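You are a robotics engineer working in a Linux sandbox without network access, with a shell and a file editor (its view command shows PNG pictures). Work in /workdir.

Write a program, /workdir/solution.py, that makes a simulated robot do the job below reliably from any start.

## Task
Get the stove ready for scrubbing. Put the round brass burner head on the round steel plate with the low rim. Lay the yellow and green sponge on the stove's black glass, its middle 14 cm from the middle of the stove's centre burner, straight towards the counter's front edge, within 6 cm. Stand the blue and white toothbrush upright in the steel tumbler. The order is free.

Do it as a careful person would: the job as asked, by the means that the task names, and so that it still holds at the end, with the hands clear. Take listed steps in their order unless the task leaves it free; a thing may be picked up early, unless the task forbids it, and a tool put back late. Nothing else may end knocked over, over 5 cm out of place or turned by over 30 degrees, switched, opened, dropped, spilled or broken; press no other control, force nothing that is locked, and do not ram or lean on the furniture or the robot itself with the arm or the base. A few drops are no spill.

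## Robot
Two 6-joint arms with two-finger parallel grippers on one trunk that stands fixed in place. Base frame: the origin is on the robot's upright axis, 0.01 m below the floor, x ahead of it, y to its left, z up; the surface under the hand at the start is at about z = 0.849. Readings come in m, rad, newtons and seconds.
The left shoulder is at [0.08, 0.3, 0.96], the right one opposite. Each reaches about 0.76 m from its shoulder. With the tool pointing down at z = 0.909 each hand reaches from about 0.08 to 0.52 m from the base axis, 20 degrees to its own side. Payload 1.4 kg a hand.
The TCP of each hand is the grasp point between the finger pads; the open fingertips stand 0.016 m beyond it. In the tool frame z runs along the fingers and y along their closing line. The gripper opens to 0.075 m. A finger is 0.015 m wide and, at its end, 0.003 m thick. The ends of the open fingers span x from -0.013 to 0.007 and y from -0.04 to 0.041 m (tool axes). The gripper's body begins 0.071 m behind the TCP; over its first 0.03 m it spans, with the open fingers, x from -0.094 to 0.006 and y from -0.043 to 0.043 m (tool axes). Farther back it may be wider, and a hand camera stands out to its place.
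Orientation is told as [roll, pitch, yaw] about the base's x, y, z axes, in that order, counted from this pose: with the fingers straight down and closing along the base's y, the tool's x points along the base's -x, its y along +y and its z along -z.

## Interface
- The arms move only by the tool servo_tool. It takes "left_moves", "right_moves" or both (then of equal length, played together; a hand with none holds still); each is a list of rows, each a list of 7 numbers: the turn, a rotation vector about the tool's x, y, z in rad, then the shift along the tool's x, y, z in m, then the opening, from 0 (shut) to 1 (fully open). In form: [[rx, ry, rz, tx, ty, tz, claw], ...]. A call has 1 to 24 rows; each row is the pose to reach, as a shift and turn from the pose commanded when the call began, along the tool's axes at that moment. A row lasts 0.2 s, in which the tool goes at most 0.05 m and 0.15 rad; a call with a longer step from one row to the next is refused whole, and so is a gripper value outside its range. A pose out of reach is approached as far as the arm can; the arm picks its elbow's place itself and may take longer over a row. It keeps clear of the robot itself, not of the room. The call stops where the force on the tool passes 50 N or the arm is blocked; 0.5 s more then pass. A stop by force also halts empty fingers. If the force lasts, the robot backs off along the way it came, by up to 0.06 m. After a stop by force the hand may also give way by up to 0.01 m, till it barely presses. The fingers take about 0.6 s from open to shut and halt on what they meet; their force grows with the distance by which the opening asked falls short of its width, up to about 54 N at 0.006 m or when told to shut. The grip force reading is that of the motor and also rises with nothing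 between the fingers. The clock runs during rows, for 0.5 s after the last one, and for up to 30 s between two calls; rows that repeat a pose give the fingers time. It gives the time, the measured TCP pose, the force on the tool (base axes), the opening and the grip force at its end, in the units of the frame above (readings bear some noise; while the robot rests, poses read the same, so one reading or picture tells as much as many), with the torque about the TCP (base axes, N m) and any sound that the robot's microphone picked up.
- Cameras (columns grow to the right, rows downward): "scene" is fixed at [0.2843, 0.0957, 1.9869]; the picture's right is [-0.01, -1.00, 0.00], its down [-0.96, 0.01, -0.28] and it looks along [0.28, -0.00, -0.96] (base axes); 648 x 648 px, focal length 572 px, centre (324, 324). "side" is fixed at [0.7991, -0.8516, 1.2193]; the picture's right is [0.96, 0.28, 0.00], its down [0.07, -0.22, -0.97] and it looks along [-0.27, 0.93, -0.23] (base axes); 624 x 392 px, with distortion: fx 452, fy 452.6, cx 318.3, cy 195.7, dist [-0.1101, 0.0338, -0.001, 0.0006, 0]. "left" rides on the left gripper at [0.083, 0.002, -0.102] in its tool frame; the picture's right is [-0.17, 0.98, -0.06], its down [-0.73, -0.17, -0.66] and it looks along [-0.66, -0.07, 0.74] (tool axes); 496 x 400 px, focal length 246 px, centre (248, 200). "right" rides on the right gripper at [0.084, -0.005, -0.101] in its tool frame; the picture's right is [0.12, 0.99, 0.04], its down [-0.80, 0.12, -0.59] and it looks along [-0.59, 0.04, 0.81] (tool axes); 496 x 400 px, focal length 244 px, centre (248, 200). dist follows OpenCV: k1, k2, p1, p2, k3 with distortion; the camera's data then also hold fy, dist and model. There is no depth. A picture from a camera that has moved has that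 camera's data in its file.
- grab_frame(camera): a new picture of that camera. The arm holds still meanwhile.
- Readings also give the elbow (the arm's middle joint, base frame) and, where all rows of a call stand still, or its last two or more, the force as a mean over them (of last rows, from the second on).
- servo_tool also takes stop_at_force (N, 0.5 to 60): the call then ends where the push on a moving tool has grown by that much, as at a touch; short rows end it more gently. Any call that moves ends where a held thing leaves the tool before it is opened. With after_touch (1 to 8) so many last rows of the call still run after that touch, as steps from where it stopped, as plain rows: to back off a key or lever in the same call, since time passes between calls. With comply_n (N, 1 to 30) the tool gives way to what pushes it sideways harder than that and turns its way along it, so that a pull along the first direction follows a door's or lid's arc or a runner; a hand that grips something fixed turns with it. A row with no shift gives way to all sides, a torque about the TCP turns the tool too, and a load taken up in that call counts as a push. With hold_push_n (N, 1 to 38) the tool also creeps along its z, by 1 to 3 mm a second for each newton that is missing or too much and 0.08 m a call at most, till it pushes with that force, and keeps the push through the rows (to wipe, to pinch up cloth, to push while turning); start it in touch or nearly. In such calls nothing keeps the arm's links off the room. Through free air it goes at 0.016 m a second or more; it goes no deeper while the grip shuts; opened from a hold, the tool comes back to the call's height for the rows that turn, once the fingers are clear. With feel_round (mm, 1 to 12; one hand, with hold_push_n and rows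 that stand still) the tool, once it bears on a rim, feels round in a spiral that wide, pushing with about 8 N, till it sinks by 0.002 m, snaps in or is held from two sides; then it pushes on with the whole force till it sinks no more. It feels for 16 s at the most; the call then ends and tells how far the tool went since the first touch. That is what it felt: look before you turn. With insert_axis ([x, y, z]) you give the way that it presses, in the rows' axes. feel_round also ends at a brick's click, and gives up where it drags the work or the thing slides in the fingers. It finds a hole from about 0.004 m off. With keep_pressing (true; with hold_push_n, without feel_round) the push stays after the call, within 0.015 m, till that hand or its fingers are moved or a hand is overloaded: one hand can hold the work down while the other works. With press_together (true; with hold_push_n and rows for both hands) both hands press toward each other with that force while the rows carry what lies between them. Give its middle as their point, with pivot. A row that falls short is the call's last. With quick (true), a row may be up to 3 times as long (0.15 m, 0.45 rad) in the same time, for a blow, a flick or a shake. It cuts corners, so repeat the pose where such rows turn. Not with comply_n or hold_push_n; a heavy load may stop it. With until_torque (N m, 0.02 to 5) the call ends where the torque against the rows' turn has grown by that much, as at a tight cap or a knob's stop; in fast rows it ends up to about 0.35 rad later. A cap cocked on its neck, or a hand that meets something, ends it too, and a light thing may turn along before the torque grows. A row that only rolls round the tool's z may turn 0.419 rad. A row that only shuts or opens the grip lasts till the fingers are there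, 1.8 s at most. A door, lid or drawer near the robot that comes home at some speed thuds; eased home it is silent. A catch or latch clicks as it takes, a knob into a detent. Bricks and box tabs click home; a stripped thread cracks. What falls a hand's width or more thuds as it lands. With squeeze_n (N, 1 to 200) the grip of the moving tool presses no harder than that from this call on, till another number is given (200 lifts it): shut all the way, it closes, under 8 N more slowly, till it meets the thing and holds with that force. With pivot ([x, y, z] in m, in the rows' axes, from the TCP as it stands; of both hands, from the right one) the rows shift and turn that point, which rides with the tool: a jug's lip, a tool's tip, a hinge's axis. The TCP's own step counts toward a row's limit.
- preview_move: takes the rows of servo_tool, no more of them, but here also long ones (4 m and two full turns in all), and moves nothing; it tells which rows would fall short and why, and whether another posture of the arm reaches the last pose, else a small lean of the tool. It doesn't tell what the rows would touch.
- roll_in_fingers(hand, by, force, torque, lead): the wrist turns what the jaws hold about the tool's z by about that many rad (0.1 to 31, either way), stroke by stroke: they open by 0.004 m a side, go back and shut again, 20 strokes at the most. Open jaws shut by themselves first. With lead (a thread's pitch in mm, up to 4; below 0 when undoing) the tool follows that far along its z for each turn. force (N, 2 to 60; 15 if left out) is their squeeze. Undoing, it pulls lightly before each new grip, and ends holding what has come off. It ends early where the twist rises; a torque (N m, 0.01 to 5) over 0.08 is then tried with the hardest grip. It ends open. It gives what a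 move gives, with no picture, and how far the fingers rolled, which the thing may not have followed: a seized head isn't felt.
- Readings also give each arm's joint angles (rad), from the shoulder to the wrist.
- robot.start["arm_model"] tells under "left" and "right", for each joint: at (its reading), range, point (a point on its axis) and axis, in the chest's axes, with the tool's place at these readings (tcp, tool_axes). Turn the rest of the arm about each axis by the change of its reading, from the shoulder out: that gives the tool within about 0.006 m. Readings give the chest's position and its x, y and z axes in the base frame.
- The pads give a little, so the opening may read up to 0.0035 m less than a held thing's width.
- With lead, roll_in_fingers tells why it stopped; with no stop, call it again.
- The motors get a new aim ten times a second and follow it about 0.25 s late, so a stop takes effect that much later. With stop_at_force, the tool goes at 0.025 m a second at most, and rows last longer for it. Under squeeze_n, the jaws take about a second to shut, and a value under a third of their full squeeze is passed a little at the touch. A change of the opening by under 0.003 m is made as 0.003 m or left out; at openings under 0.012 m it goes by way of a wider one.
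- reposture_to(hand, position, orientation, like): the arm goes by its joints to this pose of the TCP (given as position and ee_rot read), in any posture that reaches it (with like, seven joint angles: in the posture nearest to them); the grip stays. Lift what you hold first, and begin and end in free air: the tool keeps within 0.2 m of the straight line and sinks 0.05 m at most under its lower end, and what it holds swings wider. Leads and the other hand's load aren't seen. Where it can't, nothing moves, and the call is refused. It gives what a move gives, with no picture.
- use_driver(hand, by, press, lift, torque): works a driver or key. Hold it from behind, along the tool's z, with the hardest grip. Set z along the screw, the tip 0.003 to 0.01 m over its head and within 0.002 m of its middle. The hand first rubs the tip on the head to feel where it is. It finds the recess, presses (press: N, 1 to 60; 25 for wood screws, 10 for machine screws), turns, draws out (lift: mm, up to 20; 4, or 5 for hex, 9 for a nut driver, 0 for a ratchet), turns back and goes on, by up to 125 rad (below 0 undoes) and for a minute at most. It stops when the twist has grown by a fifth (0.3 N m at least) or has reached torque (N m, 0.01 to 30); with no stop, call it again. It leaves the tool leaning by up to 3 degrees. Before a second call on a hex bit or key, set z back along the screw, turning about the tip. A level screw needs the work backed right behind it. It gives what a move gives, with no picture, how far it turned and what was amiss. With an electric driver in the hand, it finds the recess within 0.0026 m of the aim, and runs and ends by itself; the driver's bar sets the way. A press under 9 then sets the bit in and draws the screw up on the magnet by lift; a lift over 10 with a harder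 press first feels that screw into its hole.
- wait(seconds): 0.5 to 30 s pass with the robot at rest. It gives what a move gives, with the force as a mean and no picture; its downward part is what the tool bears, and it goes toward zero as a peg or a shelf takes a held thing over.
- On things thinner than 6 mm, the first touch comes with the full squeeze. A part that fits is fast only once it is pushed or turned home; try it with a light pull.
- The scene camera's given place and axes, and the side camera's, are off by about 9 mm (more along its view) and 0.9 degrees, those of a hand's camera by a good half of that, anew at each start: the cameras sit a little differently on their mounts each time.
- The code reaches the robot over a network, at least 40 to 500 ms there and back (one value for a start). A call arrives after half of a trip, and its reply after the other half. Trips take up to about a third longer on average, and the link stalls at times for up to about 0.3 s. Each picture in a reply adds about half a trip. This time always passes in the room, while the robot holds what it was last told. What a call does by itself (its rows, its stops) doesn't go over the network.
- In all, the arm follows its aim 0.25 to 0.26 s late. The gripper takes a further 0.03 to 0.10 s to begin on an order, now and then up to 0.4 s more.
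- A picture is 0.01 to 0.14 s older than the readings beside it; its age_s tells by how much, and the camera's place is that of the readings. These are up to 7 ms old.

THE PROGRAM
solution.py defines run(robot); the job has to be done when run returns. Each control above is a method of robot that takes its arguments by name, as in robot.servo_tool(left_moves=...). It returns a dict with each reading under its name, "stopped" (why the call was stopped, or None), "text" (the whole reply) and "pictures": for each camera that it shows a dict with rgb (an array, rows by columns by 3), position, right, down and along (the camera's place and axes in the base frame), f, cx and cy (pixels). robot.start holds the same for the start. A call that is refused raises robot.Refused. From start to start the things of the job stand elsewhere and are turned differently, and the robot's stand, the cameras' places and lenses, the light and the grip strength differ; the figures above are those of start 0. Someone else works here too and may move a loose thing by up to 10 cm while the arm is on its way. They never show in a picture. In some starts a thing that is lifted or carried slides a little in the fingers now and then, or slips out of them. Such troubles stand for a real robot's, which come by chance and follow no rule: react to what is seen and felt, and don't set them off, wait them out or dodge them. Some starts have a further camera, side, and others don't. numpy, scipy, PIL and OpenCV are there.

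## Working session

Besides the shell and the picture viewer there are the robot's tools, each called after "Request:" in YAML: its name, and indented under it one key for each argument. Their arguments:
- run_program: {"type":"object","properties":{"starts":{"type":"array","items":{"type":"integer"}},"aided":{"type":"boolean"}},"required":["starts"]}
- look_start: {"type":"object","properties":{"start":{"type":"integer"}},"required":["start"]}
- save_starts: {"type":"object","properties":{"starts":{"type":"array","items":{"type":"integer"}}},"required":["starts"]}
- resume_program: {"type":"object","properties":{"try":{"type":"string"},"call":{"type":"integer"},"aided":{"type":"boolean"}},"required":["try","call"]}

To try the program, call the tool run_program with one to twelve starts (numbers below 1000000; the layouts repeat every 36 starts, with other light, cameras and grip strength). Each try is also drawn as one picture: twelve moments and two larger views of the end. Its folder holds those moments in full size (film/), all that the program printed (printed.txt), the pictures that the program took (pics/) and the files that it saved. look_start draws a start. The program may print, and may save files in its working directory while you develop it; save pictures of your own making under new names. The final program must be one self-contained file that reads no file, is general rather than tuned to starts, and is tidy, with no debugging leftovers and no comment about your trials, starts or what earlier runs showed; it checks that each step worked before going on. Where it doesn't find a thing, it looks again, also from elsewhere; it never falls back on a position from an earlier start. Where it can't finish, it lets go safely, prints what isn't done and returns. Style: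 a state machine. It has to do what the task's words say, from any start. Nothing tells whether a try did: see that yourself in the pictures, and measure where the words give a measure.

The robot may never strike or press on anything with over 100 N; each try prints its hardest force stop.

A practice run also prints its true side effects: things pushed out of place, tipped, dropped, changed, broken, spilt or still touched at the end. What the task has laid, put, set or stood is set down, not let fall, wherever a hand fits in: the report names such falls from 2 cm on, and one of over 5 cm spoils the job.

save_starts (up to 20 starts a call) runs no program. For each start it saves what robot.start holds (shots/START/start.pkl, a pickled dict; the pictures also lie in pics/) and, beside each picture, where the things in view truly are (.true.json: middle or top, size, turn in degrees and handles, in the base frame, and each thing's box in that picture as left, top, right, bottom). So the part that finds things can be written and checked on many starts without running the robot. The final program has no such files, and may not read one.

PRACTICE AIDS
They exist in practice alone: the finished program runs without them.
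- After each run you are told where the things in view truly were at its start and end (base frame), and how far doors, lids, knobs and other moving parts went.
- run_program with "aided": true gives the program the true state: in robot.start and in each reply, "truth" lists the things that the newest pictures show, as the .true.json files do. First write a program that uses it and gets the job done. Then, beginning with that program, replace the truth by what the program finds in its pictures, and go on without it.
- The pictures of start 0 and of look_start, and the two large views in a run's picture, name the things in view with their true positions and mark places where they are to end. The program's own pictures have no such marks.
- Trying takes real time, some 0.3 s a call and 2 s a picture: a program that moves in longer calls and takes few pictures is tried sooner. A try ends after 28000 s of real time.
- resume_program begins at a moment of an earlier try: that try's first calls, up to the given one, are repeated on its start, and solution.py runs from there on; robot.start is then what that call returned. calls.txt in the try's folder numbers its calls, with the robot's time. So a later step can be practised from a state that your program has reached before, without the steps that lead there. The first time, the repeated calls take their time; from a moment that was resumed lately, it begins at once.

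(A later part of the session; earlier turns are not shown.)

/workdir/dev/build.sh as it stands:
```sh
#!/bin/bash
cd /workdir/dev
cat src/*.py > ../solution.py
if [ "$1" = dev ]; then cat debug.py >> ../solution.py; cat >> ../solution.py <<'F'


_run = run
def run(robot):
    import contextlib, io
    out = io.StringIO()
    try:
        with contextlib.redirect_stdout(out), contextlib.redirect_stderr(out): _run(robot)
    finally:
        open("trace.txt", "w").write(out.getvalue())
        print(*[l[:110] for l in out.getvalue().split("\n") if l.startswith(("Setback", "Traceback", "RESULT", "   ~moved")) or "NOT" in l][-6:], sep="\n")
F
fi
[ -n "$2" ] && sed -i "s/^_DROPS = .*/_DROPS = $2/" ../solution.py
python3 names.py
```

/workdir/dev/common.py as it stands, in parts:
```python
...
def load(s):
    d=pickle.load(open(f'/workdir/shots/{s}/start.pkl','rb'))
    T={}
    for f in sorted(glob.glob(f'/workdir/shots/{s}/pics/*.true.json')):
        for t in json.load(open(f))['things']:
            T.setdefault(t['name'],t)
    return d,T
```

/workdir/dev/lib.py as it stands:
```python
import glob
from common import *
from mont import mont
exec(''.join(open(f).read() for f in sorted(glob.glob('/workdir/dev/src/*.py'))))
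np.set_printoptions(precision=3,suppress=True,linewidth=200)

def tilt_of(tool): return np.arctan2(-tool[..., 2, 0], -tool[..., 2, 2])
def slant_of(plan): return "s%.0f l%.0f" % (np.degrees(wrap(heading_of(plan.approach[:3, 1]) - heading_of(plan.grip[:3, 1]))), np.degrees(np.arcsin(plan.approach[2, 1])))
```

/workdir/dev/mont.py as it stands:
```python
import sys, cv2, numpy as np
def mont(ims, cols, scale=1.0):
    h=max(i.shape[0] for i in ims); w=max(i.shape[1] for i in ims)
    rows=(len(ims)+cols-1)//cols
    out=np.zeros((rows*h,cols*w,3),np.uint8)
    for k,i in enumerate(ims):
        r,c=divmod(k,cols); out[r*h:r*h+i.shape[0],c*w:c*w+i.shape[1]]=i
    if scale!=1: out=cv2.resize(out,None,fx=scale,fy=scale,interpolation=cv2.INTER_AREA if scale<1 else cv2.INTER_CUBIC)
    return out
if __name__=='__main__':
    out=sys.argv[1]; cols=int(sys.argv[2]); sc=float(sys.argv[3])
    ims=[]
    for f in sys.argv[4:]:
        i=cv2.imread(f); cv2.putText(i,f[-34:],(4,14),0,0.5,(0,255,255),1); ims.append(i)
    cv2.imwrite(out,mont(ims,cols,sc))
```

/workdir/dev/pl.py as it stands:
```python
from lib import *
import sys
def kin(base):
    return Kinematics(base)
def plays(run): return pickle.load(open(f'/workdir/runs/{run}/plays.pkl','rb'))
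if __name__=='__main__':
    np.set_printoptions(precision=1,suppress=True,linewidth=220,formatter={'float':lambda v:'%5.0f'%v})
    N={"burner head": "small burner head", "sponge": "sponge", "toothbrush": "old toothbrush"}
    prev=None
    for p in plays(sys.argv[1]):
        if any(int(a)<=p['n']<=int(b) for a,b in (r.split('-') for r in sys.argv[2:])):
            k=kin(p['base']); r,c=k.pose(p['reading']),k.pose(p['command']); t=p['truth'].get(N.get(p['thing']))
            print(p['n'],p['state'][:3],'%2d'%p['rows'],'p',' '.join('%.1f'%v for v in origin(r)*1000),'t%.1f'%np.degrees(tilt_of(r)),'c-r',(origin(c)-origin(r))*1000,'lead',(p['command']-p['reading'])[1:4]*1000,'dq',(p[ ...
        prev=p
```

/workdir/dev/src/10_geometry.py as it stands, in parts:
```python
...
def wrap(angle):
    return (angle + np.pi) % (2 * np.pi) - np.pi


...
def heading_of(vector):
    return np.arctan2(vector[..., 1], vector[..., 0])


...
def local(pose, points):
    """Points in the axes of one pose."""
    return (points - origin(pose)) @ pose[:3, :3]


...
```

```bash
cd /workdir/dev && ./build.sh && wc -l ../solution.py && cat debug.py
```

```text
1864 ../solution.py


# ---- development wrapper (not part of the final program) ----
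import pickle, time, traceback
np.set_printoptions(precision=1, suppress=True, linewidth=220)
_T, _LOG, _S = {}, [], {"state": "", "n": 0, "t": 0}
_N = {"burner head": "small burner head", "sponge": "sponge", "toothbrush": "old toothbrush"}
_MID = {"burner head": 0.012, "sponge": 0.0165, "toothbrush": 0.0085}


def tilt_of(tool):
    return np.arctan2(-tool[..., 2, 0], -tool[..., 2, 2])


def slant_of(plan):
    return "skew %.0f lean %.0f" % (np.degrees(wrap(heading_of(plan.approach[:3, 1]) - heading_of(plan.grip[:3, 1]))), np.degrees(np.arcsin(plan.approach[2, 1])))


class _Robot:
    def __init__(self, robot):
        self._r, self.start, self.Refused = robot, robot.start, robot.Refused
        self._truth(robot.start)

    def _truth(self, r):
        t = r.get("truth") or []
        for x in (t if isinstance(t, list) else t["things"]):
            old = _T.get(x["name"])
            if old and x["name"] in ("steel plate", "steel tumbler", *_N.values()) and np.linalg.norm(np.subtract(old["centre"], x["centre"])) > 0.004 and _S["state"] not in ("grasp", "transport", "set_down"):
                print("   ~moved", x["name"], old["centre"], x["centre"], "call", _S["n"])
            _T[x["name"]] = x

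    def __getattr__(self, name):
        def call(**kw):
            r = getattr(self._r, name)(**kw)
            _S["n"] += 1; _S["t"] = r.get("t", _S["t"])
            self._truth(r)
            extra = [l for l in r["text"].split("\n") if l.split(":")[0] not in self.start and "allow a turn" not in l and l != "taken" and "mean force" not in l]
            if extra or r["stopped"]: print("   !call", _S["n"], name, r["stopped"], extra)
            if _S.get("trace") and name == "servo_tool":
                h = "left" if "left_moves" in kw else "right"
                _S["trace"].append("%.1f/%.0f" % (r[h + "_position"][2] * 1000, r[h + "_contact_force"][2]))
            return r
        return call


def _wrap(cls, name, after=None, before=None):
    f = getattr(cls, name) if cls else globals()[name]
    def g(*a, **k):
        if before: before(*a, **k)
        r = f(*a, **k)
        if after:
            try: after(r, *a, **k)
            except Exception: traceback.print_exc()
        return r
    g.__name__ = name
    if cls: setattr(cls, name, g)
    else: globals()[name] = g


def _err(thing, pose=None):
    pose = thing.pose if pose is None else pose
    if pose is None: return "None"
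    p = origin(pose @ shift(UP * _MID[thing.name])); t = _T.get(_N[thing.name])
    if t is None: return "at %s h%.0f" % (p * 1000, np.degrees(heading_of(pose[:3, 0])))
    s = "err %s" % ((p - t["centre"]) * 1000)
    if thing.name == "toothbrush": s += " yaw %.0f" % np.degrees(wrap(heading_of(pose[:3, 0]) - np.radians(t["yaw"])))
    if t.get("tilt"): s += " tilt %s/%.0f" % (t["tilt"], np.degrees(np.arccos(np.clip(pose[2, 2], -1, 1))))
    return s


def _verr(p, n):
    return None if p is None else ((p - (_T[n]["centre"] if n in _T else 0))[:2] * 1000)


def _state(n):
    def before(job):
        _S["state"] = n; print("%s [call %d t %.0f cpu %.0f]" % (n.upper(), _S["n"], _S["t"], time.process_time()))
    return before


def _keep(p, cam, tool=None):
    job = _S["job"]
    _LOG.append(dict(n=_S["n"], state=_S["state"], cam=cam, pose=p.pose, tool=tool, thing=job.thing and job.thing.name, believed=job.thing and job.thing.pose, grip=job.grip,
                     hidden=np.packbits(p.hidden), truth=dict(_T), counter=job.kitchen.counter, tumbler=job.kitchen.tumbler.place, stove=job.kitchen.stove, edge=job.kitchen.edge, plate=job.kitchen.plate.place,
                     png=cv2.imencode(".png", _S["shot"]["rgb"])[1], f=p.focal, c=p.centre + .5))


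for _n in ("raise_hands", "map_room", "survey", "search", "choose", "approach", "align", "grasp", "transport", "set_down", "recover", "tip_over", "drag", "let_go", "withdraw", "calibrate_arm"):
    if hasattr(Job, _n): _wrap(Job, _n, before=_state(_n))
_wrap(Picture, "__init__", before=lambda p, shot, pose: _S.update(shot=shot))
_wrap(Arm, "look", lambda p, a: _keep(p, a.hand, a.pose))
_wrap(Job, "scene", lambda p, j: _keep(p, "scene"))
_found = lambda r, j, *a, **k: print("   found plate", _verr(j.kitchen.plate.place, "steel plate"), "tumbler", _verr(j.kitchen.tumbler.place, "steel tumbler"), *["| %s %s" % (t.name[:6], "DONE " * bool(t.done()) + _err(t)) for t in j.kitchen.things])
_wrap(Job, "survey", _found); _wrap(Job, "find_missing", _found)
_wrap(None, "speckle_ties", lambda r, *a: _S.update(ties=len(r)))
_wrap(Vessel, "follow", lambda r, v, p: print("   follow %.3f" % v.radius, r, _S["discs"]))
_wrap(Vessel, "sight", lambda r, v, p: print("   sight", r, _verr(v.place, "steel tumbler"), _S["discs"]))
_wrap(Job, "anchor", lambda r, j, p: np.any(d := j.arm.kinematics.base - j.arm.kinematics_with(j.arm.offsets).base) and print("   anchor", d * 1000))
_wrap(Toothbrush, "handle_shows", lambda r, *a: print("   handle shows", r))
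_wrap(Job, "take_arm", lambda r, j, a: _S["state"] != "search" and print("   calib", a.hand, np.degrees(a.offsets), "mount", (origin(a.mount) - origin(a.told_mount)) * 1000, "counter %.4f" % j.kitchen.counter, _T.get("gas stove", {}).get("foot_top_z"), "ties", _S.get("ties"),
      "stove", _verr(origin(j.kitchen.stove @ shift([-.034, 0, 0])), "gas stove"), "goal", j.kitchen.sponge_goal() * 1000, "edge %.1f" % np.degrees(heading_of(j.kitchen.edge[:3, 0]))))
_wrap(None, "speckle_matches", lambda r, p, *a: print("   matches", len(r), "of", len(p), "pictures"))
_wrap(None, "fit_outline", lambda r, *a, **k: _S.update(fit=r[0], misfit=r[1], scale=np.nan if r[0] is None else np.linalg.norm(r[0][:3, 0])))
_wrap(Thing, "aim", lambda r, t, p: print("   aim", r, "misfit %.2f scale %.3f" % (_S["misfit"], _S["scale"]), _err(t)))
_wrap(Toothbrush, "shifted", lambda r, t, p, tool, grip: print("   shifted", r, "misfit %.2f" % _S["misfit"], "assumed", _err(t, tool @ inverse(grip)), "| swing %.0f" % np.degrees(rotation_of(inverse(tool) @ _S["fit"] @ grip)[1]), "slide", origin(inverse(tool) @ _S["fit"] @ grip) * 1000))
_wrap(Arm, "shut", lambda r, a, s: print("   shut", _S["n"] - _S["n0"], "%.4f" % a.opening, a.reply[a.hand + "_grip_force"]), lambda *a: _S.update(n0=_S["n"]))
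_wrap(Kitchen, "plan", lambda r, k, t, *f: print("   plan", t.name, r and ("cost %.2f" % r.cost, r.arm.hand, "tilt %.0f" % np.degrees(tilt_of(r.grip)), "x %.3f" % r.grip[0, 3], "q", np.degrees(r.arm.kinematics.posture(t.facing(r.arm) @ r.approach)).round(), slant_of(r), "stop", None if r.stopover is None else origin(r.stopover) * 1000)))
_wrap(Job, "over_target", lambda _, j: (r := j.target) is not None and _S["state"] == "transport" and print("   target", origin(r) * 1000, "tilt %.0f" % np.degrees(tilt_of(r)), "q", np.degrees(j.arm.kinematics.posture(r)).round(), "room %.3f" % j.kitchen.clearance(j.arm, j.arm.kinematics.posture(r), j.thing.claw, j.thing, None, True)))
_wrap(None, "bright_discs", lambda r, *a: _S.update(discs=["%.2f" % d[0] for d in r[:2]]))
_wrap(Arm, "settle", lambda r, a, pose, *x: print("   settle", _S["n"] - _S["n0"], "miss", origin(inverse(a.pose) @ pose) * 1000), lambda *a: _S.update(n0=_S["n"]))
_wrap(Arm, "touch_down", lambda r, a, pose, *x: (print("   touch %.1f" % (r * 1000), "miss", origin(inverse(a.pose) @ pose) * 1000, *_S["trace"]), _S.update(trace=None)), lambda *a: _S.update(trace=["z:"]))


_PLAYS = []
_wrap(Arm, "play", lambda r, a, c, **k: _PLAYS.append(dict(n=_S["n"], t=_S["t"], state=_S["state"], hand=a.hand, base=a.nominal.base, true_base=a.kinematics.base, offsets=a.offsets, rows=len(c), command=a.command, reading=a.reading, opening=a.opening,
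      force=a.reply[a.hand + "_contact_force"], grip=a.reply[a.hand + "_grip_force"], held=_S["job"].grip is not None, thing=_S["job"].thing and _S["job"].thing.name, truth={n: _T.get(n) for n in (*_N.values(), "steel tumbler")})))


_DROPS = []
_follow = Arm.follow
def _drop_follow(a, waypoints, pace=1.0):
    j = _S["job"]; rng = _S.setdefault("rng", np.random.default_rng(int(abs(a.robot.start["left_position"][2]) * 1e6 + a.robot.start["pictures"]["scene"]["f"] * 100)))
    if _S["state"] == "transport" and j.grip is not None and j.thing.name in _DROPS and j.plan.stopover is None:
        _DROPS.remove(j.thing.name); W = np.array([a.posture, *waypoints]); s = rng.uniform(.1, .9) * (len(W) - 1); i = int(s)
        _follow(a, [*W[1:i + 1], W[i] + (W[i + 1] - W[i]) * (s - i)], pace)
        a.set_claw(j.thing.claw, rows=3); a.set_claw(0.0, rows=3)
        raise Setback("test drop of the " + j.thing.name)
    _follow(a, waypoints, pace)
Arm.follow = _drop_follow


def run(robot):
    resumed = robot.start.get("t", 1) > 0.5
    if resumed:
        model = robot.start.get("arm_model")
        robot.start = dict(robot.wait(seconds=0.5), arm_model=model)
        robot.start["pictures"] = {c: robot.grab_frame(camera=c)["pictures"][c] for c in ("left", "right", "scene")}
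    job = _S["job"] = Job(_Robot(robot))
    if resumed:
        for a in job.arms:
            a.home = np.array([0, 0.464, 1.63, 1.043, 0, 0]); a.command_known = False; a.restate_command()
    try:
        job.run()
    except Exception:
        print(traceback.format_exc())
    k = job.kitchen
    if "gas stove" in _T and k.edge is not None:
        st = _T["gas stove"]; burner = np.array(st["centre"]) + level(np.radians(st["yaw"] + 90)) * .034; c = lambda n: np.array(_T[n]["centre"])
        print("RESULT head %.0f z%.0f t%s | sponge %.0f b%.0f z%.0f | brush %.0f z%.0f t%s tumbler t%s" % (1000 * apart(c("small burner head"), c("steel plate")), 1000 * (c("small burner head") - c("steel plate"))[2], _T["small burner head"].get("tilt"),
              1000 * apart(c("sponge"), burner - k.edge[:3, 0] * .14), 1000 * apart(c("sponge"), burner), 1000 * (c("sponge")[2] - st["foot_top_z"][0]), 1000 * apart(c("old toothbrush"), c("steel tumbler")), 1000 * (c("old toothbrush")[2] - st["foot_top_z"][0]), _T["old toothbrush"].get("tilt"), _T["steel tumbler"].get("tilt")), "| tries", *job.tries.values())
    pickle.dump(_LOG, open("log.pkl", "wb"))
    pickle.dump(_PLAYS, open("plays.pkl", "wb"))
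```

Request:
run_program:
  starts: [100,101,102,103,104,105]

```text
start 100: the program ran to its end; ended at 478 s after 308 calls; force stops 0; side effects: toothbrush on the floor; toothbrush was dropped, not set down; picture: runs/026_start100/film.png
truly, at the start (base frame, m): small burner head middle [0.643, 0.486, 0.95], turned -86.0 degrees; steel plate middle [0.454, 0.291, 0.851], turned 179.0 degrees; sponge middle [0.43, 0.512, 0.854]; gas stove middle [0.798, 0.498, 0.895], turned -86.0 degrees; old toothbrush middle [0.343, -0.059, 0.846], turned -84.0 degrees; steel tumbler middle [0.465, -0.024, 0.884], turned 83.0 degrees; pan support middle [0.673, -0.436, 0.864], turned -66.0 degrees; lighter button middle [0.652, -0.538, 0.849], slid to -0.0 (shut 0.0, open 0.016); large burner knob middle [0.576, 0.546, 0.898], turned to 0.0 degrees (shut 0.0, open 170.0); gas lighter middle [0.659, -0.633, 0.849], turned -86.0 degrees; small burner knob middle [0.58, 0.48, 0.898], turned to 0.0 degrees (shut 0.0, open 170.0); medium burner knob middle [0.584, 0.414, 0.898], turned to 0.0 degrees (shut 0.0, open 170.0)
truly, at the end (base frame, m): small burner head middle [0.457, 0.288, 0.854], turned -106.0 degrees; steel plate middle [0.454, 0.291, 0.851], turned 179.0 degrees; sponge middle [0.679, 0.486, 0.954]; gas stove middle [0.798, 0.498, 0.895], turned -86.0 degrees; old toothbrush middle [0.314, -0.025, 0.006], turned 114.0 degrees; steel tumbler middle [0.465, -0.024, 0.884], turned 83.0 degrees
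truly, parts that move: lighter button slides from 0 (shut) to 16 (open) mm: -0 at the start, -0 to -0 on the way, -0 at the end; large burner knob turns from 0 (shut) to 170 (open) degrees: 0 at the start, 0 to 0 on the way, 0 at the end; small burner knob turns from 0 (shut) to 170 (open) degrees: 0 at the start, 0 to 0 on the way, 0 at the end; medium burner knob turns from 0 (shut) to 170 (open) degrees: 0 at the start, 0 to 0 on the way, 0 at the end; top stove unit pan drawer slides from 0 (shut) to 475 (open) mm: 0 at the start, 0 to 0 on the way, 0 at the end; middle stove unit pan drawer slides from 0 (shut) to 475 (open) mm: 0 at the start, 0 to 0 on the way, 0 at the end
Setback: the right arm stopped short (stopped in row 7 (right hand): the held thing left the tool; the commanded pose is now the measured one)
Setback: the toothbrush or its place is not to be found
Setback: the toothbrush or its place is not to be found
Setback: the toothbrush or its place is not to be found
The burner head is on the plate.
The sponge is on the glass before the centre burner.
The toothbrush is NOT upright in the tumbler.

start 101: the program ran to its end; ended at 466 s after 255 calls; force stops 0; side effects: none; picture: runs/026_start101/film.png
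truly, at the start (base frame, m): small burner head middle [0.734, 0.021, 0.947], turned -94.0 degrees; steel plate middle [0.484, -0.164, 0.848], turned -169.0 degrees; sponge middle [0.601, 0.052, 0.851]; gas stove middle [0.889, 0.011, 0.892], turned -94.0 degrees; old toothbrush middle [0.404, -0.435, 0.843], turned -5.0 degrees; steel tumbler middle [0.573, -0.447, 0.881], turned 27.0 degrees; top stove unit pan drawer middle [0.612, -0.105, 0.715], slid to 0.0 (shut 0.0, open 0.475); large burner knob middle [0.676, 0.09, 0.894], turned to 0.0 degrees (shut 0.0, open 170.0); medium burner knob middle [0.666, -0.042, 0.894], turned to 0.0 degrees (shut 0.0, open 170.0); small burner knob middle [0.671, 0.024, 0.894], turned to 0.0 degrees (shut 0.0, open 170.0); medium burner drip tray middle [0.791, -0.227, 0.933], turned -94.0 degrees; large burner drip tray middle [0.827, 0.257, 0.933], turned -94.0 degrees; right vessel cupboard door middle [0.446, 0.34, 0.45], turned to 0.0 degrees (shut 0.0, open 108.0)
truly, at the end (base frame, m): small burner head middle [0.494, -0.128, 0.851], turned -122.0 degrees; steel plate middle [0.484, -0.164, 0.848], turned -169.0 degrees; sponge middle [0.768, -0.004, 0.951]; gas stove middle [0.889, 0.011, 0.892], turned -94.0 degrees; old toothbrush middle [0.594, -0.454, 0.925], turned -15.0 degrees; steel tumbler middle [0.573, -0.447, 0.881], turned 27.0 degrees
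truly, parts that move: top stove unit pan drawer slides from 0 (shut) to 475 (open) mm: 0 at the start, 0 to 0 on the way, 0 at the end; large burner knob turns from 0 (shut) to 170 (open) degrees: 0 at the start, 0 to 0 on the way, 0 at the end; medium burner knob turns from 0 (shut) to 170 (open) degrees: 0 at the start, 0 to 0 on the way, 0 at the end; small burner knob turns from 0 (shut) to 170 (open) degrees: 0 at the start, 0 to 0 on the way, 0 at the end; right vessel cupboard door turns from 0 (shut) to 108 (open) degrees: 0 at the start, 0 to 0 on the way, 0 at the end; middle stove unit pan drawer slides from 0 (shut) to 475 (open) mm: 0 at the start, 0 to 0 on the way, 0 at the end
The burner head is on the plate.
The sponge is on the glass before the centre burner.
The toothbrush is upright in the tumbler.

start 102: the program ran to its end; ended at 243 s after 159 calls; force stops 0; side effects: none; picture: runs/026_start102/film.png
truly, at the start (base frame, m): small burner head middle [0.655, 0.377, 0.95], turned -92.0 degrees; steel plate middle [0.429, 0.178, 0.851], turned 97.0 degrees; sponge middle [0.46, 0.399, 0.854]; gas stove middle [0.81, 0.372, 0.895], turned -92.0 degrees; old toothbrush middle [0.347, -0.21, 0.846], turned -117.0 degrees; steel tumbler middle [0.5, -0.087, 0.884], turned 40.0 degrees; pan support middle [0.593, -0.458, 0.864], turned -63.0 degrees; large burner knob middle [0.594, 0.443, 0.898], turned to 0.0 degrees (shut 0.0, open 170.0); pan support middle [0.796, -0.159, 0.864], turned -84.0 degrees; small burner knob middle [0.592, 0.377, 0.898], turned to 0.0 degrees (shut 0.0, open 170.0); pan support middle [0.804, -0.433, 0.864], turned -100.0 degrees; gas lighter middle [0.554, -0.739, 0.849], turned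 -92.0 degrees
truly, at the end (base frame, m): small burner head middle [0.424, 0.186, 0.854], turned -117.0 degrees; steel plate middle [0.429, 0.178, 0.851], turned 97.0 degrees; sponge middle [0.707, 0.378, 0.954]; gas stove middle [0.81, 0.372, 0.895], turned -92.0 degrees; old toothbrush middle [0.516, -0.072, 0.928], turned 38.0 degrees; steel tumbler middle [0.5, -0.087, 0.884], turned 40.0 degrees
truly, parts that move: large burner knob turns from 0 (shut) to 170 (open) degrees: 0 at the start, 0 to 0 on the way, 0 at the end; small burner knob turns from 0 (shut) to 170 (open) degrees: 0 at the start, 0 to 0 on the way, 0 at the end; medium burner knob turns from 0 (shut) to 170 (open) degrees: 0 at the start, 0 to 0 on the way, 0 at the end; top stove unit pan drawer slides from 0 (shut) to 475 (open) mm: 0 at the start, 0 to 0 on the way, 0 at the end; middle stove unit pan drawer slides from 0 (shut) to 475 (open) mm: 0 at the start, 0 to 0 on the way, 0 at the end; lighter button slides from 0 (shut) to 16 (open) mm: -0 at the start, -0 to -0 on the way, -0 at the end
The burner head is on the plate.
The sponge is on the glass before the centre burner.
The toothbrush is upright in the tumbler.

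start 103: the program ran to its end; ended at 239 s after 174 calls; force stops 0; side effects: none; picture: runs/026_start103/film.png
truly, at the start (base frame, m): small burner head middle [0.711, 0.172, 0.946], turned -86.0 degrees; steel plate middle [0.484, -0.061, 0.847], turned -4.0 degrees; sponge middle [0.454, 0.16, 0.851]; gas stove middle [0.866, 0.185, 0.891], turned -86.0 degrees; old toothbrush middle [0.43, -0.284, 0.843], turned -60.0 degrees; steel tumbler middle [0.603, -0.262, 0.88], turned -74.0 degrees; large burner knob middle [0.643, 0.231, 0.894], turned to 0.0 degrees (shut 0.0, open 170.0); small burner knob middle [0.648, 0.165, 0.894], turned to 0.0 degrees (shut 0.0, open 170.0); medium burner knob middle [0.653, 0.099, 0.894], turned to 0.0 degrees (shut 0.0, open 170.0); top stove unit pan drawer middle [0.61, 0.028, 0.715], slid to 0.0 (shut 0.0, open 0.475); large burner drip tray middle [0.767, 0.419, 0.933], turned -86.0 degrees
truly, at the end (base frame, m): small burner head middle [0.472, -0.05, 0.85], turned -114.0 degrees; steel plate middle [0.484, -0.061, 0.847], turned -4.0 degrees; sponge middle [0.753, 0.176, 0.951]; gas stove middle [0.866, 0.185, 0.891], turned -86.0 degrees; old toothbrush middle [0.626, -0.261, 0.924], turned 12.0 degrees; steel tumbler middle [0.604, -0.262, 0.88], turned -75.0 degrees
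truly, parts that move: large burner knob turns from 0 (shut) to 170 (open) degrees: 0 at the start, 0 to 0 on the way, 0 at the end; small burner knob turns from 0 (shut) to 170 (open) degrees: 0 at the start, 0 to 0 on the way, 0 at the end; medium burner knob turns from 0 (shut) to 170 (open) degrees: 0 at the start, 0 to 0 on the way, 0 at the end; top stove unit pan drawer slides from 0 (shut) to 475 (open) mm: 0 at the start, 0 to 0 on the way, 0 at the end; middle stove unit pan drawer slides from 0 (shut) to 475 (open) mm: 0 at the start, 0 to 0 on the way, 0 at the end
The burner head is on the plate.
The sponge is on the glass before the centre burner.
The toothbrush is upright in the tumbler.

start 104: the program ran to its end; ended at 268 s after 169 calls; force stops 0; side effects: none; picture: runs/026_start104/film.png
truly, at the start (base frame, m): small burner head middle [0.693, 0.289, 0.959], turned -84.0 degrees; steel plate middle [0.454, 0.05, 0.86], turned 101.0 degrees; sponge middle [0.54, 0.316, 0.863]; gas stove middle [0.847, 0.306, 0.904], turned -84.0 degrees; old toothbrush middle [0.447, -0.317, 0.855], turned 95.0 degrees; steel tumbler middle [0.533, -0.298, 0.893], turned -148.0 degrees; large burner knob middle [0.624, 0.346, 0.907], turned to 0.0 degrees (shut 0.0, open 170.0); small burner knob middle [0.63, 0.28, 0.907], turned to 0.0 degrees (shut 0.0, open 170.0); medium burner knob middle [0.637, 0.214, 0.907], turned to 0.0 degrees (shut 0.0, open 170.0); top stove unit pan drawer middle [0.596, 0.143, 0.727], slid to 0.0 (shut 0.0, open 0.475); large burner drip tray middle [0.743, 0.537, 0.945], turned -84.0 degrees
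truly, at the end (base frame, m): small burner head middle [0.458, 0.047, 0.863], turned -112.0 degrees; steel plate middle [0.454, 0.05, 0.86], turned 101.0 degrees; sponge middle [0.734, 0.297, 0.963]; gas stove middle [0.847, 0.306, 0.904], turned -84.0 degrees; old toothbrush middle [0.556, -0.296, 0.937], turned 15.0 degrees; steel tumbler middle [0.534, -0.298, 0.893], turned -148.0 degrees
truly, parts that move: large burner knob turns from 0 (shut) to 170 (open) degrees: 0 at the start, 0 to 0 on the way, 0 at the end; small burner knob turns from 0 (shut) to 170 (open) degrees: 0 at the start, 0 to 0 on the way, 0 at the end; medium burner knob turns from 0 (shut) to 170 (open) degrees: 0 at the start, 0 to 0 on the way, 0 at the end; top stove unit pan drawer slides from 0 (shut) to 475 (open) mm: 0 at the start, 0 to 0 on the way, 0 at the end; middle stove unit pan drawer slides from 0 (shut) to 475 (open) mm: 0 at the start, 0 to 0 on the way, 0 at the end
The burner head is on the plate.
The sponge is on the glass before the centre burner.
The toothbrush is upright in the tumbler.

start 105: the program ran to its end; ended at 306 s after 167 calls; force stops 0; side effects: none; picture: runs/026_start105/film.png
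truly, at the start (base frame, m): small burner head middle [0.778, 0.193, 0.942], turned -108.0 degrees; steel plate middle [0.475, 0.045, 0.843], turned 94.0 degrees; sponge middle [0.549, 0.254, 0.846]; gas stove middle [0.926, 0.145, 0.887], turned -108.0 degrees; old toothbrush middle [0.364, -0.265, 0.838], turned -85.0 degrees; steel tumbler middle [0.535, -0.19, 0.876], turned 147.0 degrees; small burner knob middle [0.717, 0.21, 0.89], turned to 0.0 degrees (shut 0.0, open 170.0); medium burner knob middle [0.697, 0.148, 0.89], turned to 0.0 degrees (shut 0.0, open 170.0); large burner knob middle [0.738, 0.273, 0.89], turned to 0.0 degrees (shut 0.0, open 170.0); top stove unit pan drawer middle [0.595, 0.051, 0.71], slid to 0.0 (shut 0.0, open 0.475); pan support middle [0.613, -0.614, 0.856], turned -62.0 degrees; pan support middle [0.832, -0.365, 0.856], turned -87.0 degrees; medium burner drip tray middle [0.774, -0.062, 0.928], turned -108.0 degrees
truly, at the end (base frame, m): small burner head middle [0.443, 0.039, 0.846], turned -121.0 degrees; steel plate middle [0.475, 0.045, 0.843], turned 94.0 degrees; sponge middle [0.799, 0.154, 0.946]; gas stove middle [0.926, 0.145, 0.887], turned -108.0 degrees; old toothbrush middle [0.556, -0.182, 0.929], turned 40.0 degrees; steel tumbler middle [0.535, -0.19, 0.876], turned 147.0 degrees
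truly, parts that move: small burner knob turns from 0 (shut) to 170 (open) degrees: 0 at the start, 0 to 0 on the way, 0 at the end; medium burner knob turns from 0 (shut) to 170 (open) degrees: 0 at the start, 0 to 0 on the way, 0 at the end; large burner knob turns from 0 (shut) to 170 (open) degrees: 0 at the start, 0 to 0 on the way, 0 at the end; top stove unit pan drawer slides from 0 (shut) to 475 (open) mm: 0 at the start, 0 to 0 on the way, 0 at the end; lighter button slides from 0 (shut) to 16 (open) mm: -0 at the start, -0 to -0 on the way, -0 at the end
The burner head is on the plate.
The sponge is on the glass before the centre burner.
The toothbrush is upright in the tumbler.
```

View /workdir/runs/026_start100/film.png

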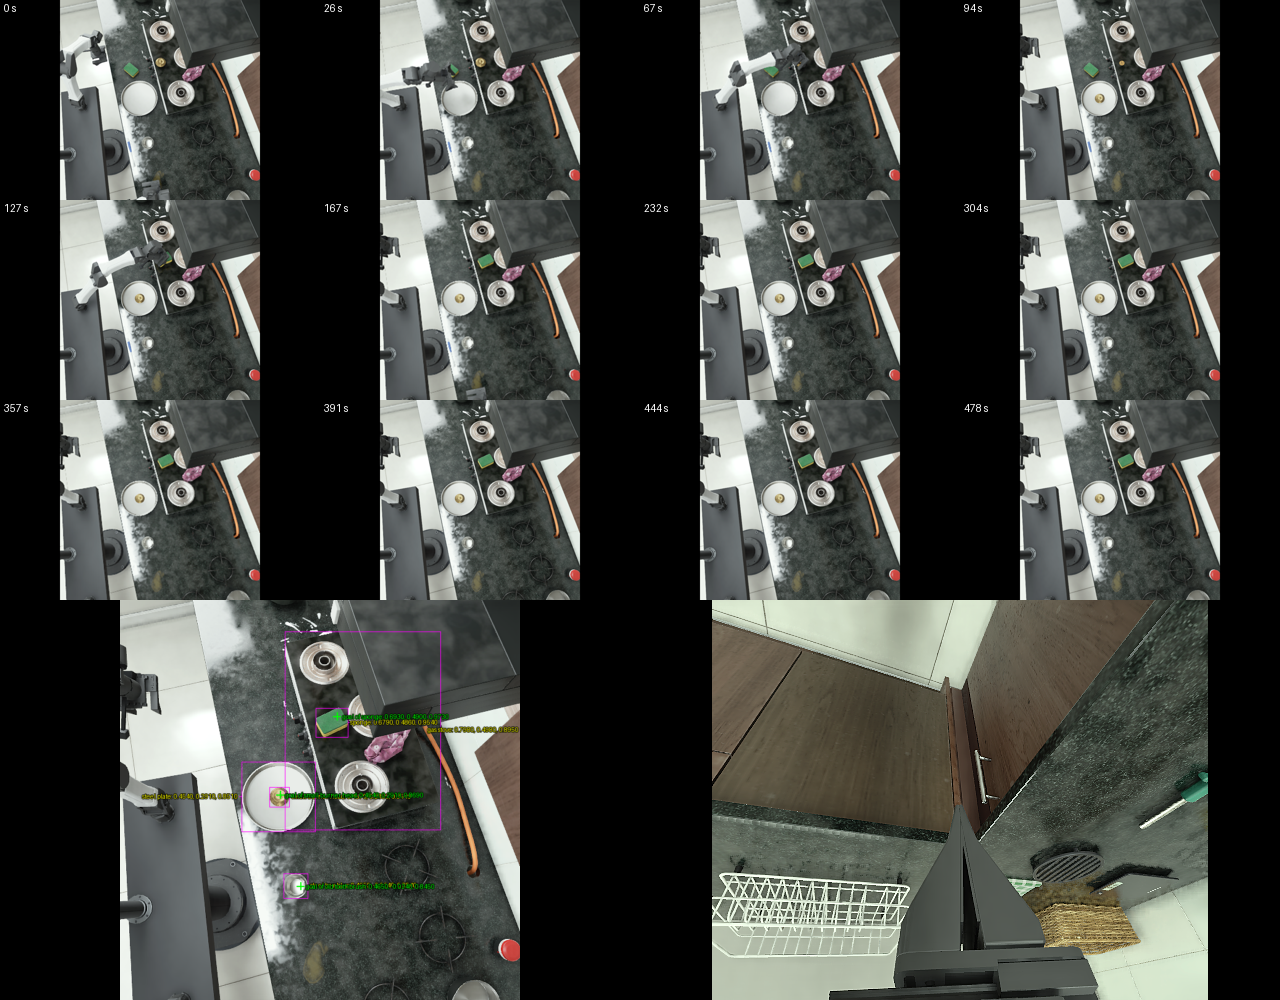

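```bash
cd /workdir/runs/026_start100 && grep -n -i "stop\|left the" calls.txt | head; sed -n 125,175p calls.txt | cut -c1-150; ls pics | tr '\n' ' ' | sed 's/[0-9a-z_]*\.json //g' | cut -c1-1500
```

```text
125 178.3 s servo_tool
126 183.5 s servo_tool
127 183.6 s grab_frame
128 189.0 s servo_tool
129 189.1 s grab_frame
130 189.3 s grab_frame
131 190.7 s servo_tool
132 192.1 s servo_tool
133 192.9 s servo_tool
134 192.9 s grab_frame
135 194.4 s servo_tool
136 195.2 s servo_tool
137 196.0 s servo_tool
138 196.8 s servo_tool
139 197.5 s servo_tool
140 198.3 s servo_tool
141 199.1 s servo_tool
142 199.8 s servo_tool
143 203.0 s servo_tool
144 204.2 s servo_tool
145 206.3 s servo_tool
146 207.8 s servo_tool
147 210.7 s servo_tool
148 212.5 s servo_tool
149 214.1 s servo_tool
150 214.8 s reposture_to
151 219.6 s servo_tool
152 219.7 s grab_frame
153 222.5 s grab_frame
154 227.2 s servo_tool
155 227.2 s grab_frame
156 231.8 s servo_tool
157 231.9 s grab_frame
158 238.6 s servo_tool
159 239.6 s servo_tool
160 239.7 s grab_frame
161 242.2 s servo_tool
162 242.3 s grab_frame
163 244.7 s servo_tool
164 244.8 s grab_frame
165 247.3 s servo_tool
166 247.4 s grab_frame
167 249.6 s servo_tool
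168 249.7 s grab_frame
169 252.1 s servo_tool
170 252.1 s grab_frame
171 254.3 s servo_tool
172 254.4 s grab_frame
173 256.8 s servo_tool
174 256.9 s grab_frame
175 259.1 s servo_tool
000_left.png 000_right.png 000_scene.png 000_side.png 006_scene.png 010_scene.png 011_scene.png 014_left.png 017_left.png 019_left.png 022_left.png 024_left.png 027_left.png 029_left.png 031_left.png 034_scene.png 038_left.png 039_scene.png 042_left.png 044_left.png 048_left.png 062_scene.png 080_scene.png 084_left.png 085_scene.png 088_left.png 093_left.png 108_scene.png 123_scene.png 124_scene.png 127_right.png 129_right.png 132_right.png 134_right.png 136_right.png 138_right.png 141_right.png 143_right.png 145_scene.png 149_right.png 151_right.png 152_scene.png 156_right.png 176_scene.png 177_scene.png 179_right.png 181_scene.png 184_left.png 186_left.png 189_left.png 191_left.png 193_left.png 195_left.png 197_left.png 199_left.png 202_left.png 204_left.png 206_left.png 208_left.png 210_scene.png 212_right.png 214_right.png 216_right.png 218_right.png 221_right.png 223_right.png 225_right.png 227_right.png 232_scene.png 233_scene.png 235_right.png 237_scene.png 240_left.png 242_left.png 244_left.png 246_left.png 249_left.png 251_left.png 253_left.png 255_left.png 257_left.png 259_left.png 261_left.png 263_left.png 266_scene.png 268_right.png 270_right.png 272_right.png 274_right.png 276_right.png 278_right.png 281_right.png 283_right.png 287_scene.png 288_scene.png 290_right.png 292_scene.png 295_left.png 297_left.png 299_left.png 301_left.png 303_left.png 305_left.png 308_left.png 310_left.png 312_left.png 314_left.png 316_left.png 318_left.png 320_scene.png 322_right.png
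```

```bash
cd /workdir/dev && cp ../solution.py solution_v1.py && ./build.sh dev && cat slips2.py tr.sh calls.py
```

```text
from pl import *
import glob
N={"burner head": "small burner head", "sponge": "sponge", "toothbrush": "old toothbrush"}
np.set_printoptions(formatter={'float':lambda v:'%.0f'%v}); n=0
for run in sorted(sys.argv[1:]):
    run=run.split('/')[-1]
    try: P=plays(run)
    except Exception: continue
    n+=1
    for i,p in enumerate(P):
        if p['held'] and p['opening']<.0025 and P[i-1]['opening']>.0025:
            q=P[i-1]; T=[Kinematics(x['true_base']).pose(x['reading']+x['offsets']) for x in (q,p)]; t=P[min(i+1,len(P)-1)]['truth'][N[p['thing']]]
            g=max(k for k in range(i) if not P[k]['held'])
            print(run,p['thing'][:6],q['state'][:3],'dt%.1f'%(p['t']-P[g]['t']),origin(T[0])*1000,origin(T[1])*1000,'g%.0f'%q['grip'],np.array(t['centre'])*1000,t.get('tilt'))
print(n)
#!/bin/bash
# tr.sh RUN from_call to_call
awk -v a=${2:-0} -v b=${3:-99999} '/^[A-Z_]+ \[call/{n=$3+0} n>=a&&n<=b' /workdir/runs/$1/trace.txt | sed 's/  */ /g; s/ cpu [0-9]*//; s/array//; s/\[ /[/g; s/'"'"'//g; s/\.,/,/g' | grep -v "follow.*False" | awk '/^[A-Z_]+ \[call/{printf "\n%s %s:",substr($1,1,5),$3; next}{printf "%s;",substr($0,1,'${W:-170}')}'; echo
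from pl import *
N={"burner head": "small burner head", "sponge": "sponge", "toothbrush": "old toothbrush"}
np.set_printoptions(formatter={'float':lambda v:'%.0f'%v})
run,a,b=sys.argv[1],int(sys.argv[2]),int(sys.argv[3]); step=int(sys.argv[4]) if len(sys.argv)>4 else 1
for q in [q for q in plays(run) if a<=q['n']<=b][::step]:
    tool=Kinematics(q['true_base']).pose(q['reading']+q['offsets']); t=q['truth'][N[q['thing']]]
    print(q['n'],q['state'][:3],origin(tool)*1000,'t%.0f'%np.degrees(tilt_of(tool)),'o%.0f g%.0f'%(q['opening']*1000,q['grip']),np.array(t['centre'])*1000,t.get('tilt',''),np.array(t.get('foot_top_z',[]))*1000, np.array(q['truth']['steel tumbler']['centre'][:2])*1000 if q['thing']=='toothbrush' else '')
```

Request:
run_program:
  starts: [100]
  aided: true

```text
start 100: the program ran to its end; ended at 240 s after 163 calls; force stops 0; side effects: none; picture: runs/027_start100/film.png
truly, at the start (base frame, m): small burner head middle [0.643, 0.486, 0.95], turned -86.0 degrees; steel plate middle [0.454, 0.291, 0.851], turned 179.0 degrees; sponge middle [0.43, 0.512, 0.854]; gas stove middle [0.798, 0.498, 0.895], turned -86.0 degrees; old toothbrush middle [0.343, -0.059, 0.846], turned -84.0 degrees; steel tumbler middle [0.465, -0.024, 0.884], turned 83.0 degrees; pan support middle [0.673, -0.436, 0.864], turned -66.0 degrees; lighter button middle [0.652, -0.538, 0.849], slid to -0.0 (shut 0.0, open 0.016); large burner knob middle [0.576, 0.546, 0.898], turned to 0.0 degrees (shut 0.0, open 170.0); gas lighter middle [0.659, -0.633, 0.849], turned -86.0 degrees; small burner knob middle [0.58, 0.48, 0.898], turned to 0.0 degrees (shut 0.0, open 170.0); medium burner knob middle [0.584, 0.414, 0.898], turned to 0.0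 degrees (shut 0.0, open 170.0)
truly, at the end (base frame, m): small burner head middle [0.458, 0.289, 0.854], turned -107.0 degrees; steel plate middle [0.454, 0.291, 0.851], turned 179.0 degrees; sponge middle [0.681, 0.486, 0.954]; gas stove middle [0.798, 0.498, 0.895], turned -86.0 degrees; old toothbrush middle [0.483, -0.012, 0.937], turned 51.0 degrees; steel tumbler middle [0.465, -0.024, 0.884], turned 83.0 degrees
truly, parts that move: lighter button slides from 0 (shut) to 16 (open) mm: -0 at the start, -0 to -0 on the way, -0 at the end; large burner knob turns from 0 (shut) to 170 (open) degrees: 0 at the start, 0 to 0 on the way, 0 at the end; small burner knob turns from 0 (shut) to 170 (open) degrees: 0 at the start, 0 to 0 on the way, 0 at the end; medium burner knob turns from 0 (shut) to 170 (open) degrees: 0 at the start, 0 to 0 on the way, 0 at the end; top stove unit pan drawer slides from 0 (shut) to 475 (open) mm: 0 at the start, 0 to 0 on the way, 0 at the end; middle stove unit pan drawer slides from 0 (shut) to 475 (open) mm: 0 at the start, 0 to 0 on the way, 0 at the end
RESULT head 4 z3 t0 | sponge 12 b152 z116 | brush 22 z99 t83 tumbler t0 | tries 2 1 2
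```

```bash
cd /workdir/dev && python3 slips2.py ../runs/0* 2>&1 | cut -c1-150; ./tr.sh 027_start100 105 170 | cut -c1-600
```

```text
011_start2 toothb gra dt9.5 [567 707 879] [347 737 1006] g38 [481 715 839] 174
011_start2 toothb gra dt7.9 [492 750 877] [415 788 973] g42 [453 756 842] 0
011_start5 toothb gra dt8.1 [359 -165 891] [368 -180 1033] g43 [428 -129 857] 11
012_start2 burner gra dt4.8 [23 864 955] [23 868 994] g41 [22 870 946] 0
012_start2 toothb gra dt9.8 [585 639 876] [345 752 1035] g36 [450 766 842] 11
016_start22 toothb gra dt1.9 [548 -393 856] [547 -391 879] g12 [512 -385 844] 0
016_start24 toothb gra dt4.3 [446 -95 864] [445 -96 890] g12 [429 -131 856] 11
016_start9 toothb gra dt3.9 [451 -165 860] [450 -163 885] g10 [459 -125 852] 11
018_start20 burner gra dt3.7 [748 460 951] [751 461 991] g40 [746 461 951] 0
018_start21 burner gra dt7.1 [698 380 999] [623 296 1019] g40 [560 333 875] 41
018_start22 toothb gra dt9.5 [548 -386 887] [592 -345 1094] g8 [651 -343 844] 11
018_start23 burner gra dt7.6 [728 207 988] [650 142 999] g41 [518 213 861] 21
018_start23 toothb gra dt7.5 [362 -195 885] [433 -195 1007] g5 [424 -169 866] 19
019_start25 toothb set dt26.6 [555 -167 986] [555 -166 984] g8 [543 -147 938] 62
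019_start34 burner gra dt4.9 [639 -286 951] [642 -285 988] g41 [630 -285 947] 0
020_start0 burner tra dt8.5 [602 91 970] [603 90 976] g0 [553 36 865] 0
020_start0 sponge tra dt10.2 [716 230 1019] [716 230 1019] g0 [758 230 966] None
020_start0 toothb tra dt10.4 [528 -247 1101] [528 -247 1101] g0 [493 -287 858] 0
020_start16 burner tra dt8.0 [740 153 975] [741 153 981] g0 [730 154 944] 0
020_start16 sponge tra dt12.3 [625 218 992] [625 218 992] g0 [541 200 848] None
020_start16 toothb tra dt8.8 [380 -399 917] [380 -399 917] g0 [384 -391 840] 0
020_start4 burner tra dt7.9 [699 251 1000] [701 251 1003] g0 [618 294 857] 137
020_start4 sponge tra dt9.0 [706 255 995] [706 255 995] g0 [742 259 949] None
020_start4 toothb tra dt12.7 [578 -407 1092] [578 -407 1092] g0 [567 -406 919] 118
020_start8 burner tra dt7.9 [685 192 1015] [686 191 1023] g0 [422 199 854] 21
020_start8 sponge tra dt10.1 [686 281 1017] [686 281 1017] g0 [708 281 950] None
020_start8 toothb tra dt9.0 [546 -346 1009] [546 -346 1009] g0 [544 -324 842] 0
021_start44 toothb gra dt6.3 [521 -391 873] [522 -389 960] g11 [539 -364 842] 0
022_start41 burner gra dt8.8 [696 374 989] [549 230 990] g41 [585 297 861] 180
024_start65 burner gra dt7.2 [727 -57 962] [655 -91 998] g44 [704 -56 947] 0
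024_start65 burner gra dt4.2 [705 -63 949] [706 -63 976] g44 [700 -59 947] 0
024_start65 burner gra dt4.2 [698 -67 950] [699 -66 985] g45 [697 -60 947] 0
025_start65 toothb gra dt4.6 [420 -437 851] [421 -438 880] g6 [400 -437 843] 11
78

SURVE 115: found plate [-1.1 -7.6] tumbler [-1.6 -3.1] | burner DONE err [-3.4 -7.1 -3.9] | sponge DONE err [-7.1 -9.8 -2.4] | toothb err [-2.2 -5.4 -2.4] yaw -1;
CHOOS 117: plan toothbrush (cost 0.82, right, tilt -16, x 0.039, q, ([21, 14, 122, 39, -15, 107.]), skew 0 lean 0, stop, None);
APPRO 117: sight True [0.8 -1.9] [0.88, 0.32]; aim True misfit 0.48 scale 1.010 err [0. -2.7 -0.4] yaw 0;
ALIGN 123: settle 0 miss [0.3 0.2 -0.8]; aim True misfit 0.56 scale 1.004 err [-0.2 -2.8 0.7] yaw 0;
GRASP 126: touch -3.3 miss [0.5 1.3 -2.9] z: 873.6/2 867.4/3 863.0/3 860.2/2 856.3/3 856.2/6 855.9/7 855.6/9 856.0/4; shut 3 0.0077 9.8;
TRANS 139: target [479.3 -16.5 972.3] tilt 67 q [35. 10. 119. -16. 0. 0.] room 0.034; shifted False misfit 0.72 assumed err [3. 0. 2.8] yaw -14 tilt 83/83 | swing -2 slide [-0.4 -0.7 4.1];
SET_D 143: settle 0 miss [-3.3 0.8 -0.3]; touch 5.0 miss [4.8 -0.8 0.8] z: 1080.0/1 1073.8/3 1066.2/2 1056.5/3 1045.6/2 1035.9/0 1025.2/2 1014.6/2 1003.6/1 997.7/2 994.6/3 990.6/2 986.6/2 986.2/2 986.0/0; handle shows False;
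SURVE 161: found plate [-1.1 -7.6] tumbler [-1.6 -3.1] | burner DONE err [-3.4 -7.1 -3.9] | sponge DONE err [-7.9 -9.7 -2.4] | toothb DONE None;
LET_G 163:The burner head is on the plate.;The sponge is on the glass before the centre burner.;The toothbrush is upright in the tumbler.;RESULT head 4 z3 t0 | sponge 12 b152 z116 | brush 22 z99 t83 tumbler t0 | tries 2 1 2;
```

```bash
cd /workdir/dev && cat pl.py show.py state.py | head -90; cat > c.py <<'E'
from pl import *
import glob
np.set_printoptions(formatter={'float':lambda v:'%.0f'%v})
seen={}
for run in sorted(glob.glob('../runs/01[6-9]*')+glob.glob('../runs/02[1-7]*')):
    try: L=pickle.load(open(run+'/log.pkl','rb'))
    except Exception: continue
    s=int(run.split('start')[1])%36
    if s in seen: continue
    e=[e for e in L if e['edge'] is not None]
    if not e: continue
    t=L[0]['truth']; e=e[-1]
    if 'old toothbrush' not in t or 'steel tumbler' not in t: continue
    b=local(e['edge'],np.array(t['old toothbrush']['centre'])); u=local(e['edge'],np.array(t['steel tumbler']['centre']))
    seen[s]='%d: b%.0f y%.0f t%.0f dy%.0f'%(s,b[0]*100,np.degrees(wrap(np.radians(t['old toothbrush']['yaw'])-heading_of(e['edge'][:3,0]))),u[0]*100,(u-b)[1]*100)
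print(*[seen[k] for k in sorted(seen)],sep=' | ')
E
python3 c.py
```

```text
from lib import *
import sys
def kin(base):
    return Kinematics(base)
def plays(run): return pickle.load(open(f'/workdir/runs/{run}/plays.pkl','rb'))
if __name__=='__main__':
    np.set_printoptions(precision=1,suppress=True,linewidth=220,formatter={'float':lambda v:'%5.0f'%v})
    N={"burner head": "small burner head", "sponge": "sponge", "toothbrush": "old toothbrush"}
    prev=None
    for p in plays(sys.argv[1]):
        if any(int(a)<=p['n']<=int(b) for a,b in (r.split('-') for r in sys.argv[2:])):
            k=kin(p['base']); r,c=k.pose(p['reading']),k.pose(p['command']); t=p['truth'].get(N.get(p['thing']))
            print(p['n'],p['state'][:3],'%2d'%p['rows'],'p',' '.join('%.1f'%v for v in origin(r)*1000),'t%.1f'%np.degrees(tilt_of(r)),'c-r',(origin(c)-origin(r))*1000,'lead',(p['command']-p['reading'])[1:4]*1000,'dq',(p['reading']-prev['reading'])[1:4]*1000,'F',np.array(p['force']),'o%.0f'%(p['opening']*1000),t and (np.array(t['centre'])*1000),t and t.get('tilt'))
        prev=p
"""show.py run sel out [cols scale]: montage of logged pictures with believed model (magenta) and true centre (cyan). sel: comma list of call numbers or state/thing filter"""
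from lib import *
import pickle,sys
from mont import mont
N={"burner head": "small burner head", "sponge": "sponge", "toothbrush": "old toothbrush"}
C={"burner head":BurnerHead,"sponge":Sponge,"toothbrush":Toothbrush}
def load_log(run):
    import glob
    return pickle.load(open(sorted(glob.glob(f'/workdir/runs/{run}/log.pkl'))[-1],'rb'))
def pic(e):
    rgb=cv2.imdecode(e['png'],1)
    p=Picture(dict(rgb=rgb,f=e['f'],cx=e['c'][0],cy=e['c'][1]),e['pose'])
    p.hidden=np.unpackbits(e['hidden'])[:p.grey.size].reshape(p.grey.shape); p.raw=rgb
    return p
def draw(e,marks=True):
    p=pic(e); im=p.raw.copy()
    if marks:
        cs,_=cv2.findContours(p.hidden,cv2.RETR_LIST,cv2.CHAIN_APPROX_NONE); cv2.drawContours(im,cs,-1,(255,128,0),1)
        if e['thing'] and e['cam']!='scene':
            pose=e['believed'] if e['grip'] is None else e['tool']@inverse(e['grip'])
            if pose is not None:
                cv2.polylines(im,[cv2.convexHull(p.project(carry(pose,C[e['thing']].model)).astype(np.int32))],True,(255,0,255),1)
    cv2.putText(im,'%d %s'%(e['n'],e['state']),(4,16),0,.55,(255,255,0),1)
    return im
if __name__=='__main__':
    L=load_log(sys.argv[1]); sel=sys.argv[2].split(',')
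    if sel==['list']:
        print([(e['n'],e['state'][:5],e['cam'][0]) for e in L]); sys.exit()
    es=[e for e in L if str(e['n']) in sel]
    m=mont([draw(e,len(sys.argv)<6)[...,::-1] for e in es],int(sys.argv[3]) if len(sys.argv)>3 else 3,float(sys.argv[4]) if len(sys.argv)>4 else 1)
    cv2.imwrite('/workdir/dev/m1.png',m)
"""state(run, n): a Job as it was at a logged picture"""
from show import *
class R:
    Refused=KeyError
def state(run,n):
    e=next(e for e in load_log(run) if e['n']>=n); r=R(); r.start=pickle.load(open('/workdir/shots/0/start.pkl','rb'))
    j=Job(r); k=j.kitchen; k.counter,k.stove,k.edge,k.plate.place,k.tumbler.place=[e[x] for x in ('counter','stove','edge','plate','tumbler')]
    if k.tumbler.place is None: k.tumbler.place=np.r_[e['truth']['steel tumbler']['centre'][:2],k.counter]
    for t in k.things:
        x=e['truth'][N[t.name]]; t.pose=k.resting(standing(x['centre'],np.radians(x.get('yaw') or 0)))
        if t.name==e['thing']:
            j.thing=t
            if e['believed'] is not None: t.pose=e['believed']
    for a in j.arms: a.reading=a.kinematics.posture(j.rest_pose(a,1.2))
    return j
0: b11 y-32 t24 dy3 | 1: b6 y114 t17 dy5 | 2: b15 y24 t8 dy10 | 3: b10 y-168 t15 dy-10 | 4: b6 y-58 t20 dy2 | 5: b6 y64 t19 dy6 | 6: b16 y-66 t24 dy13 | 7: b3 y73 t17 dy-0 | 8: b13 y120 t13 dy16 | 9: b16 y-107 t26 dy0 | 13: b18 y177 t20 dy-9 | 14: b4 y90 t18 dy15 | 15: b6 y80 t15 dy8 | 16: b6 y-65 t16 dy-4 | 17: b15 y-161 t20 dy12 | 18: b14 y175 t19 dy10 | 19: b4 y89 t15 dy2 | 20: b4 y89 t19 dy1 | 21: b5 y94 t25 dy15 | 22: b10 y9 t10 dy8 | 23: b3 y87 t16 dy-2 | 24: b13 y75 t26 dy6 | 25: b7 y153 t12 dy9 | 26: b10 y172 t17 dy-13 | 27: b5 y-128 t18 dy14 | 28: b3 y-88 t15 dy3 | 29: b7 y-0 t24 dy0 | 30: b8 y-115 t23 dy13 | 31: b4 y-64 t22 dy1 | 32: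 b6 y90 t14 dy1 | 33: b4 y-80 t21 dy9 | 34: b11 y110 t21 dy10 | 35: b7 y-28 t19 dy12
```

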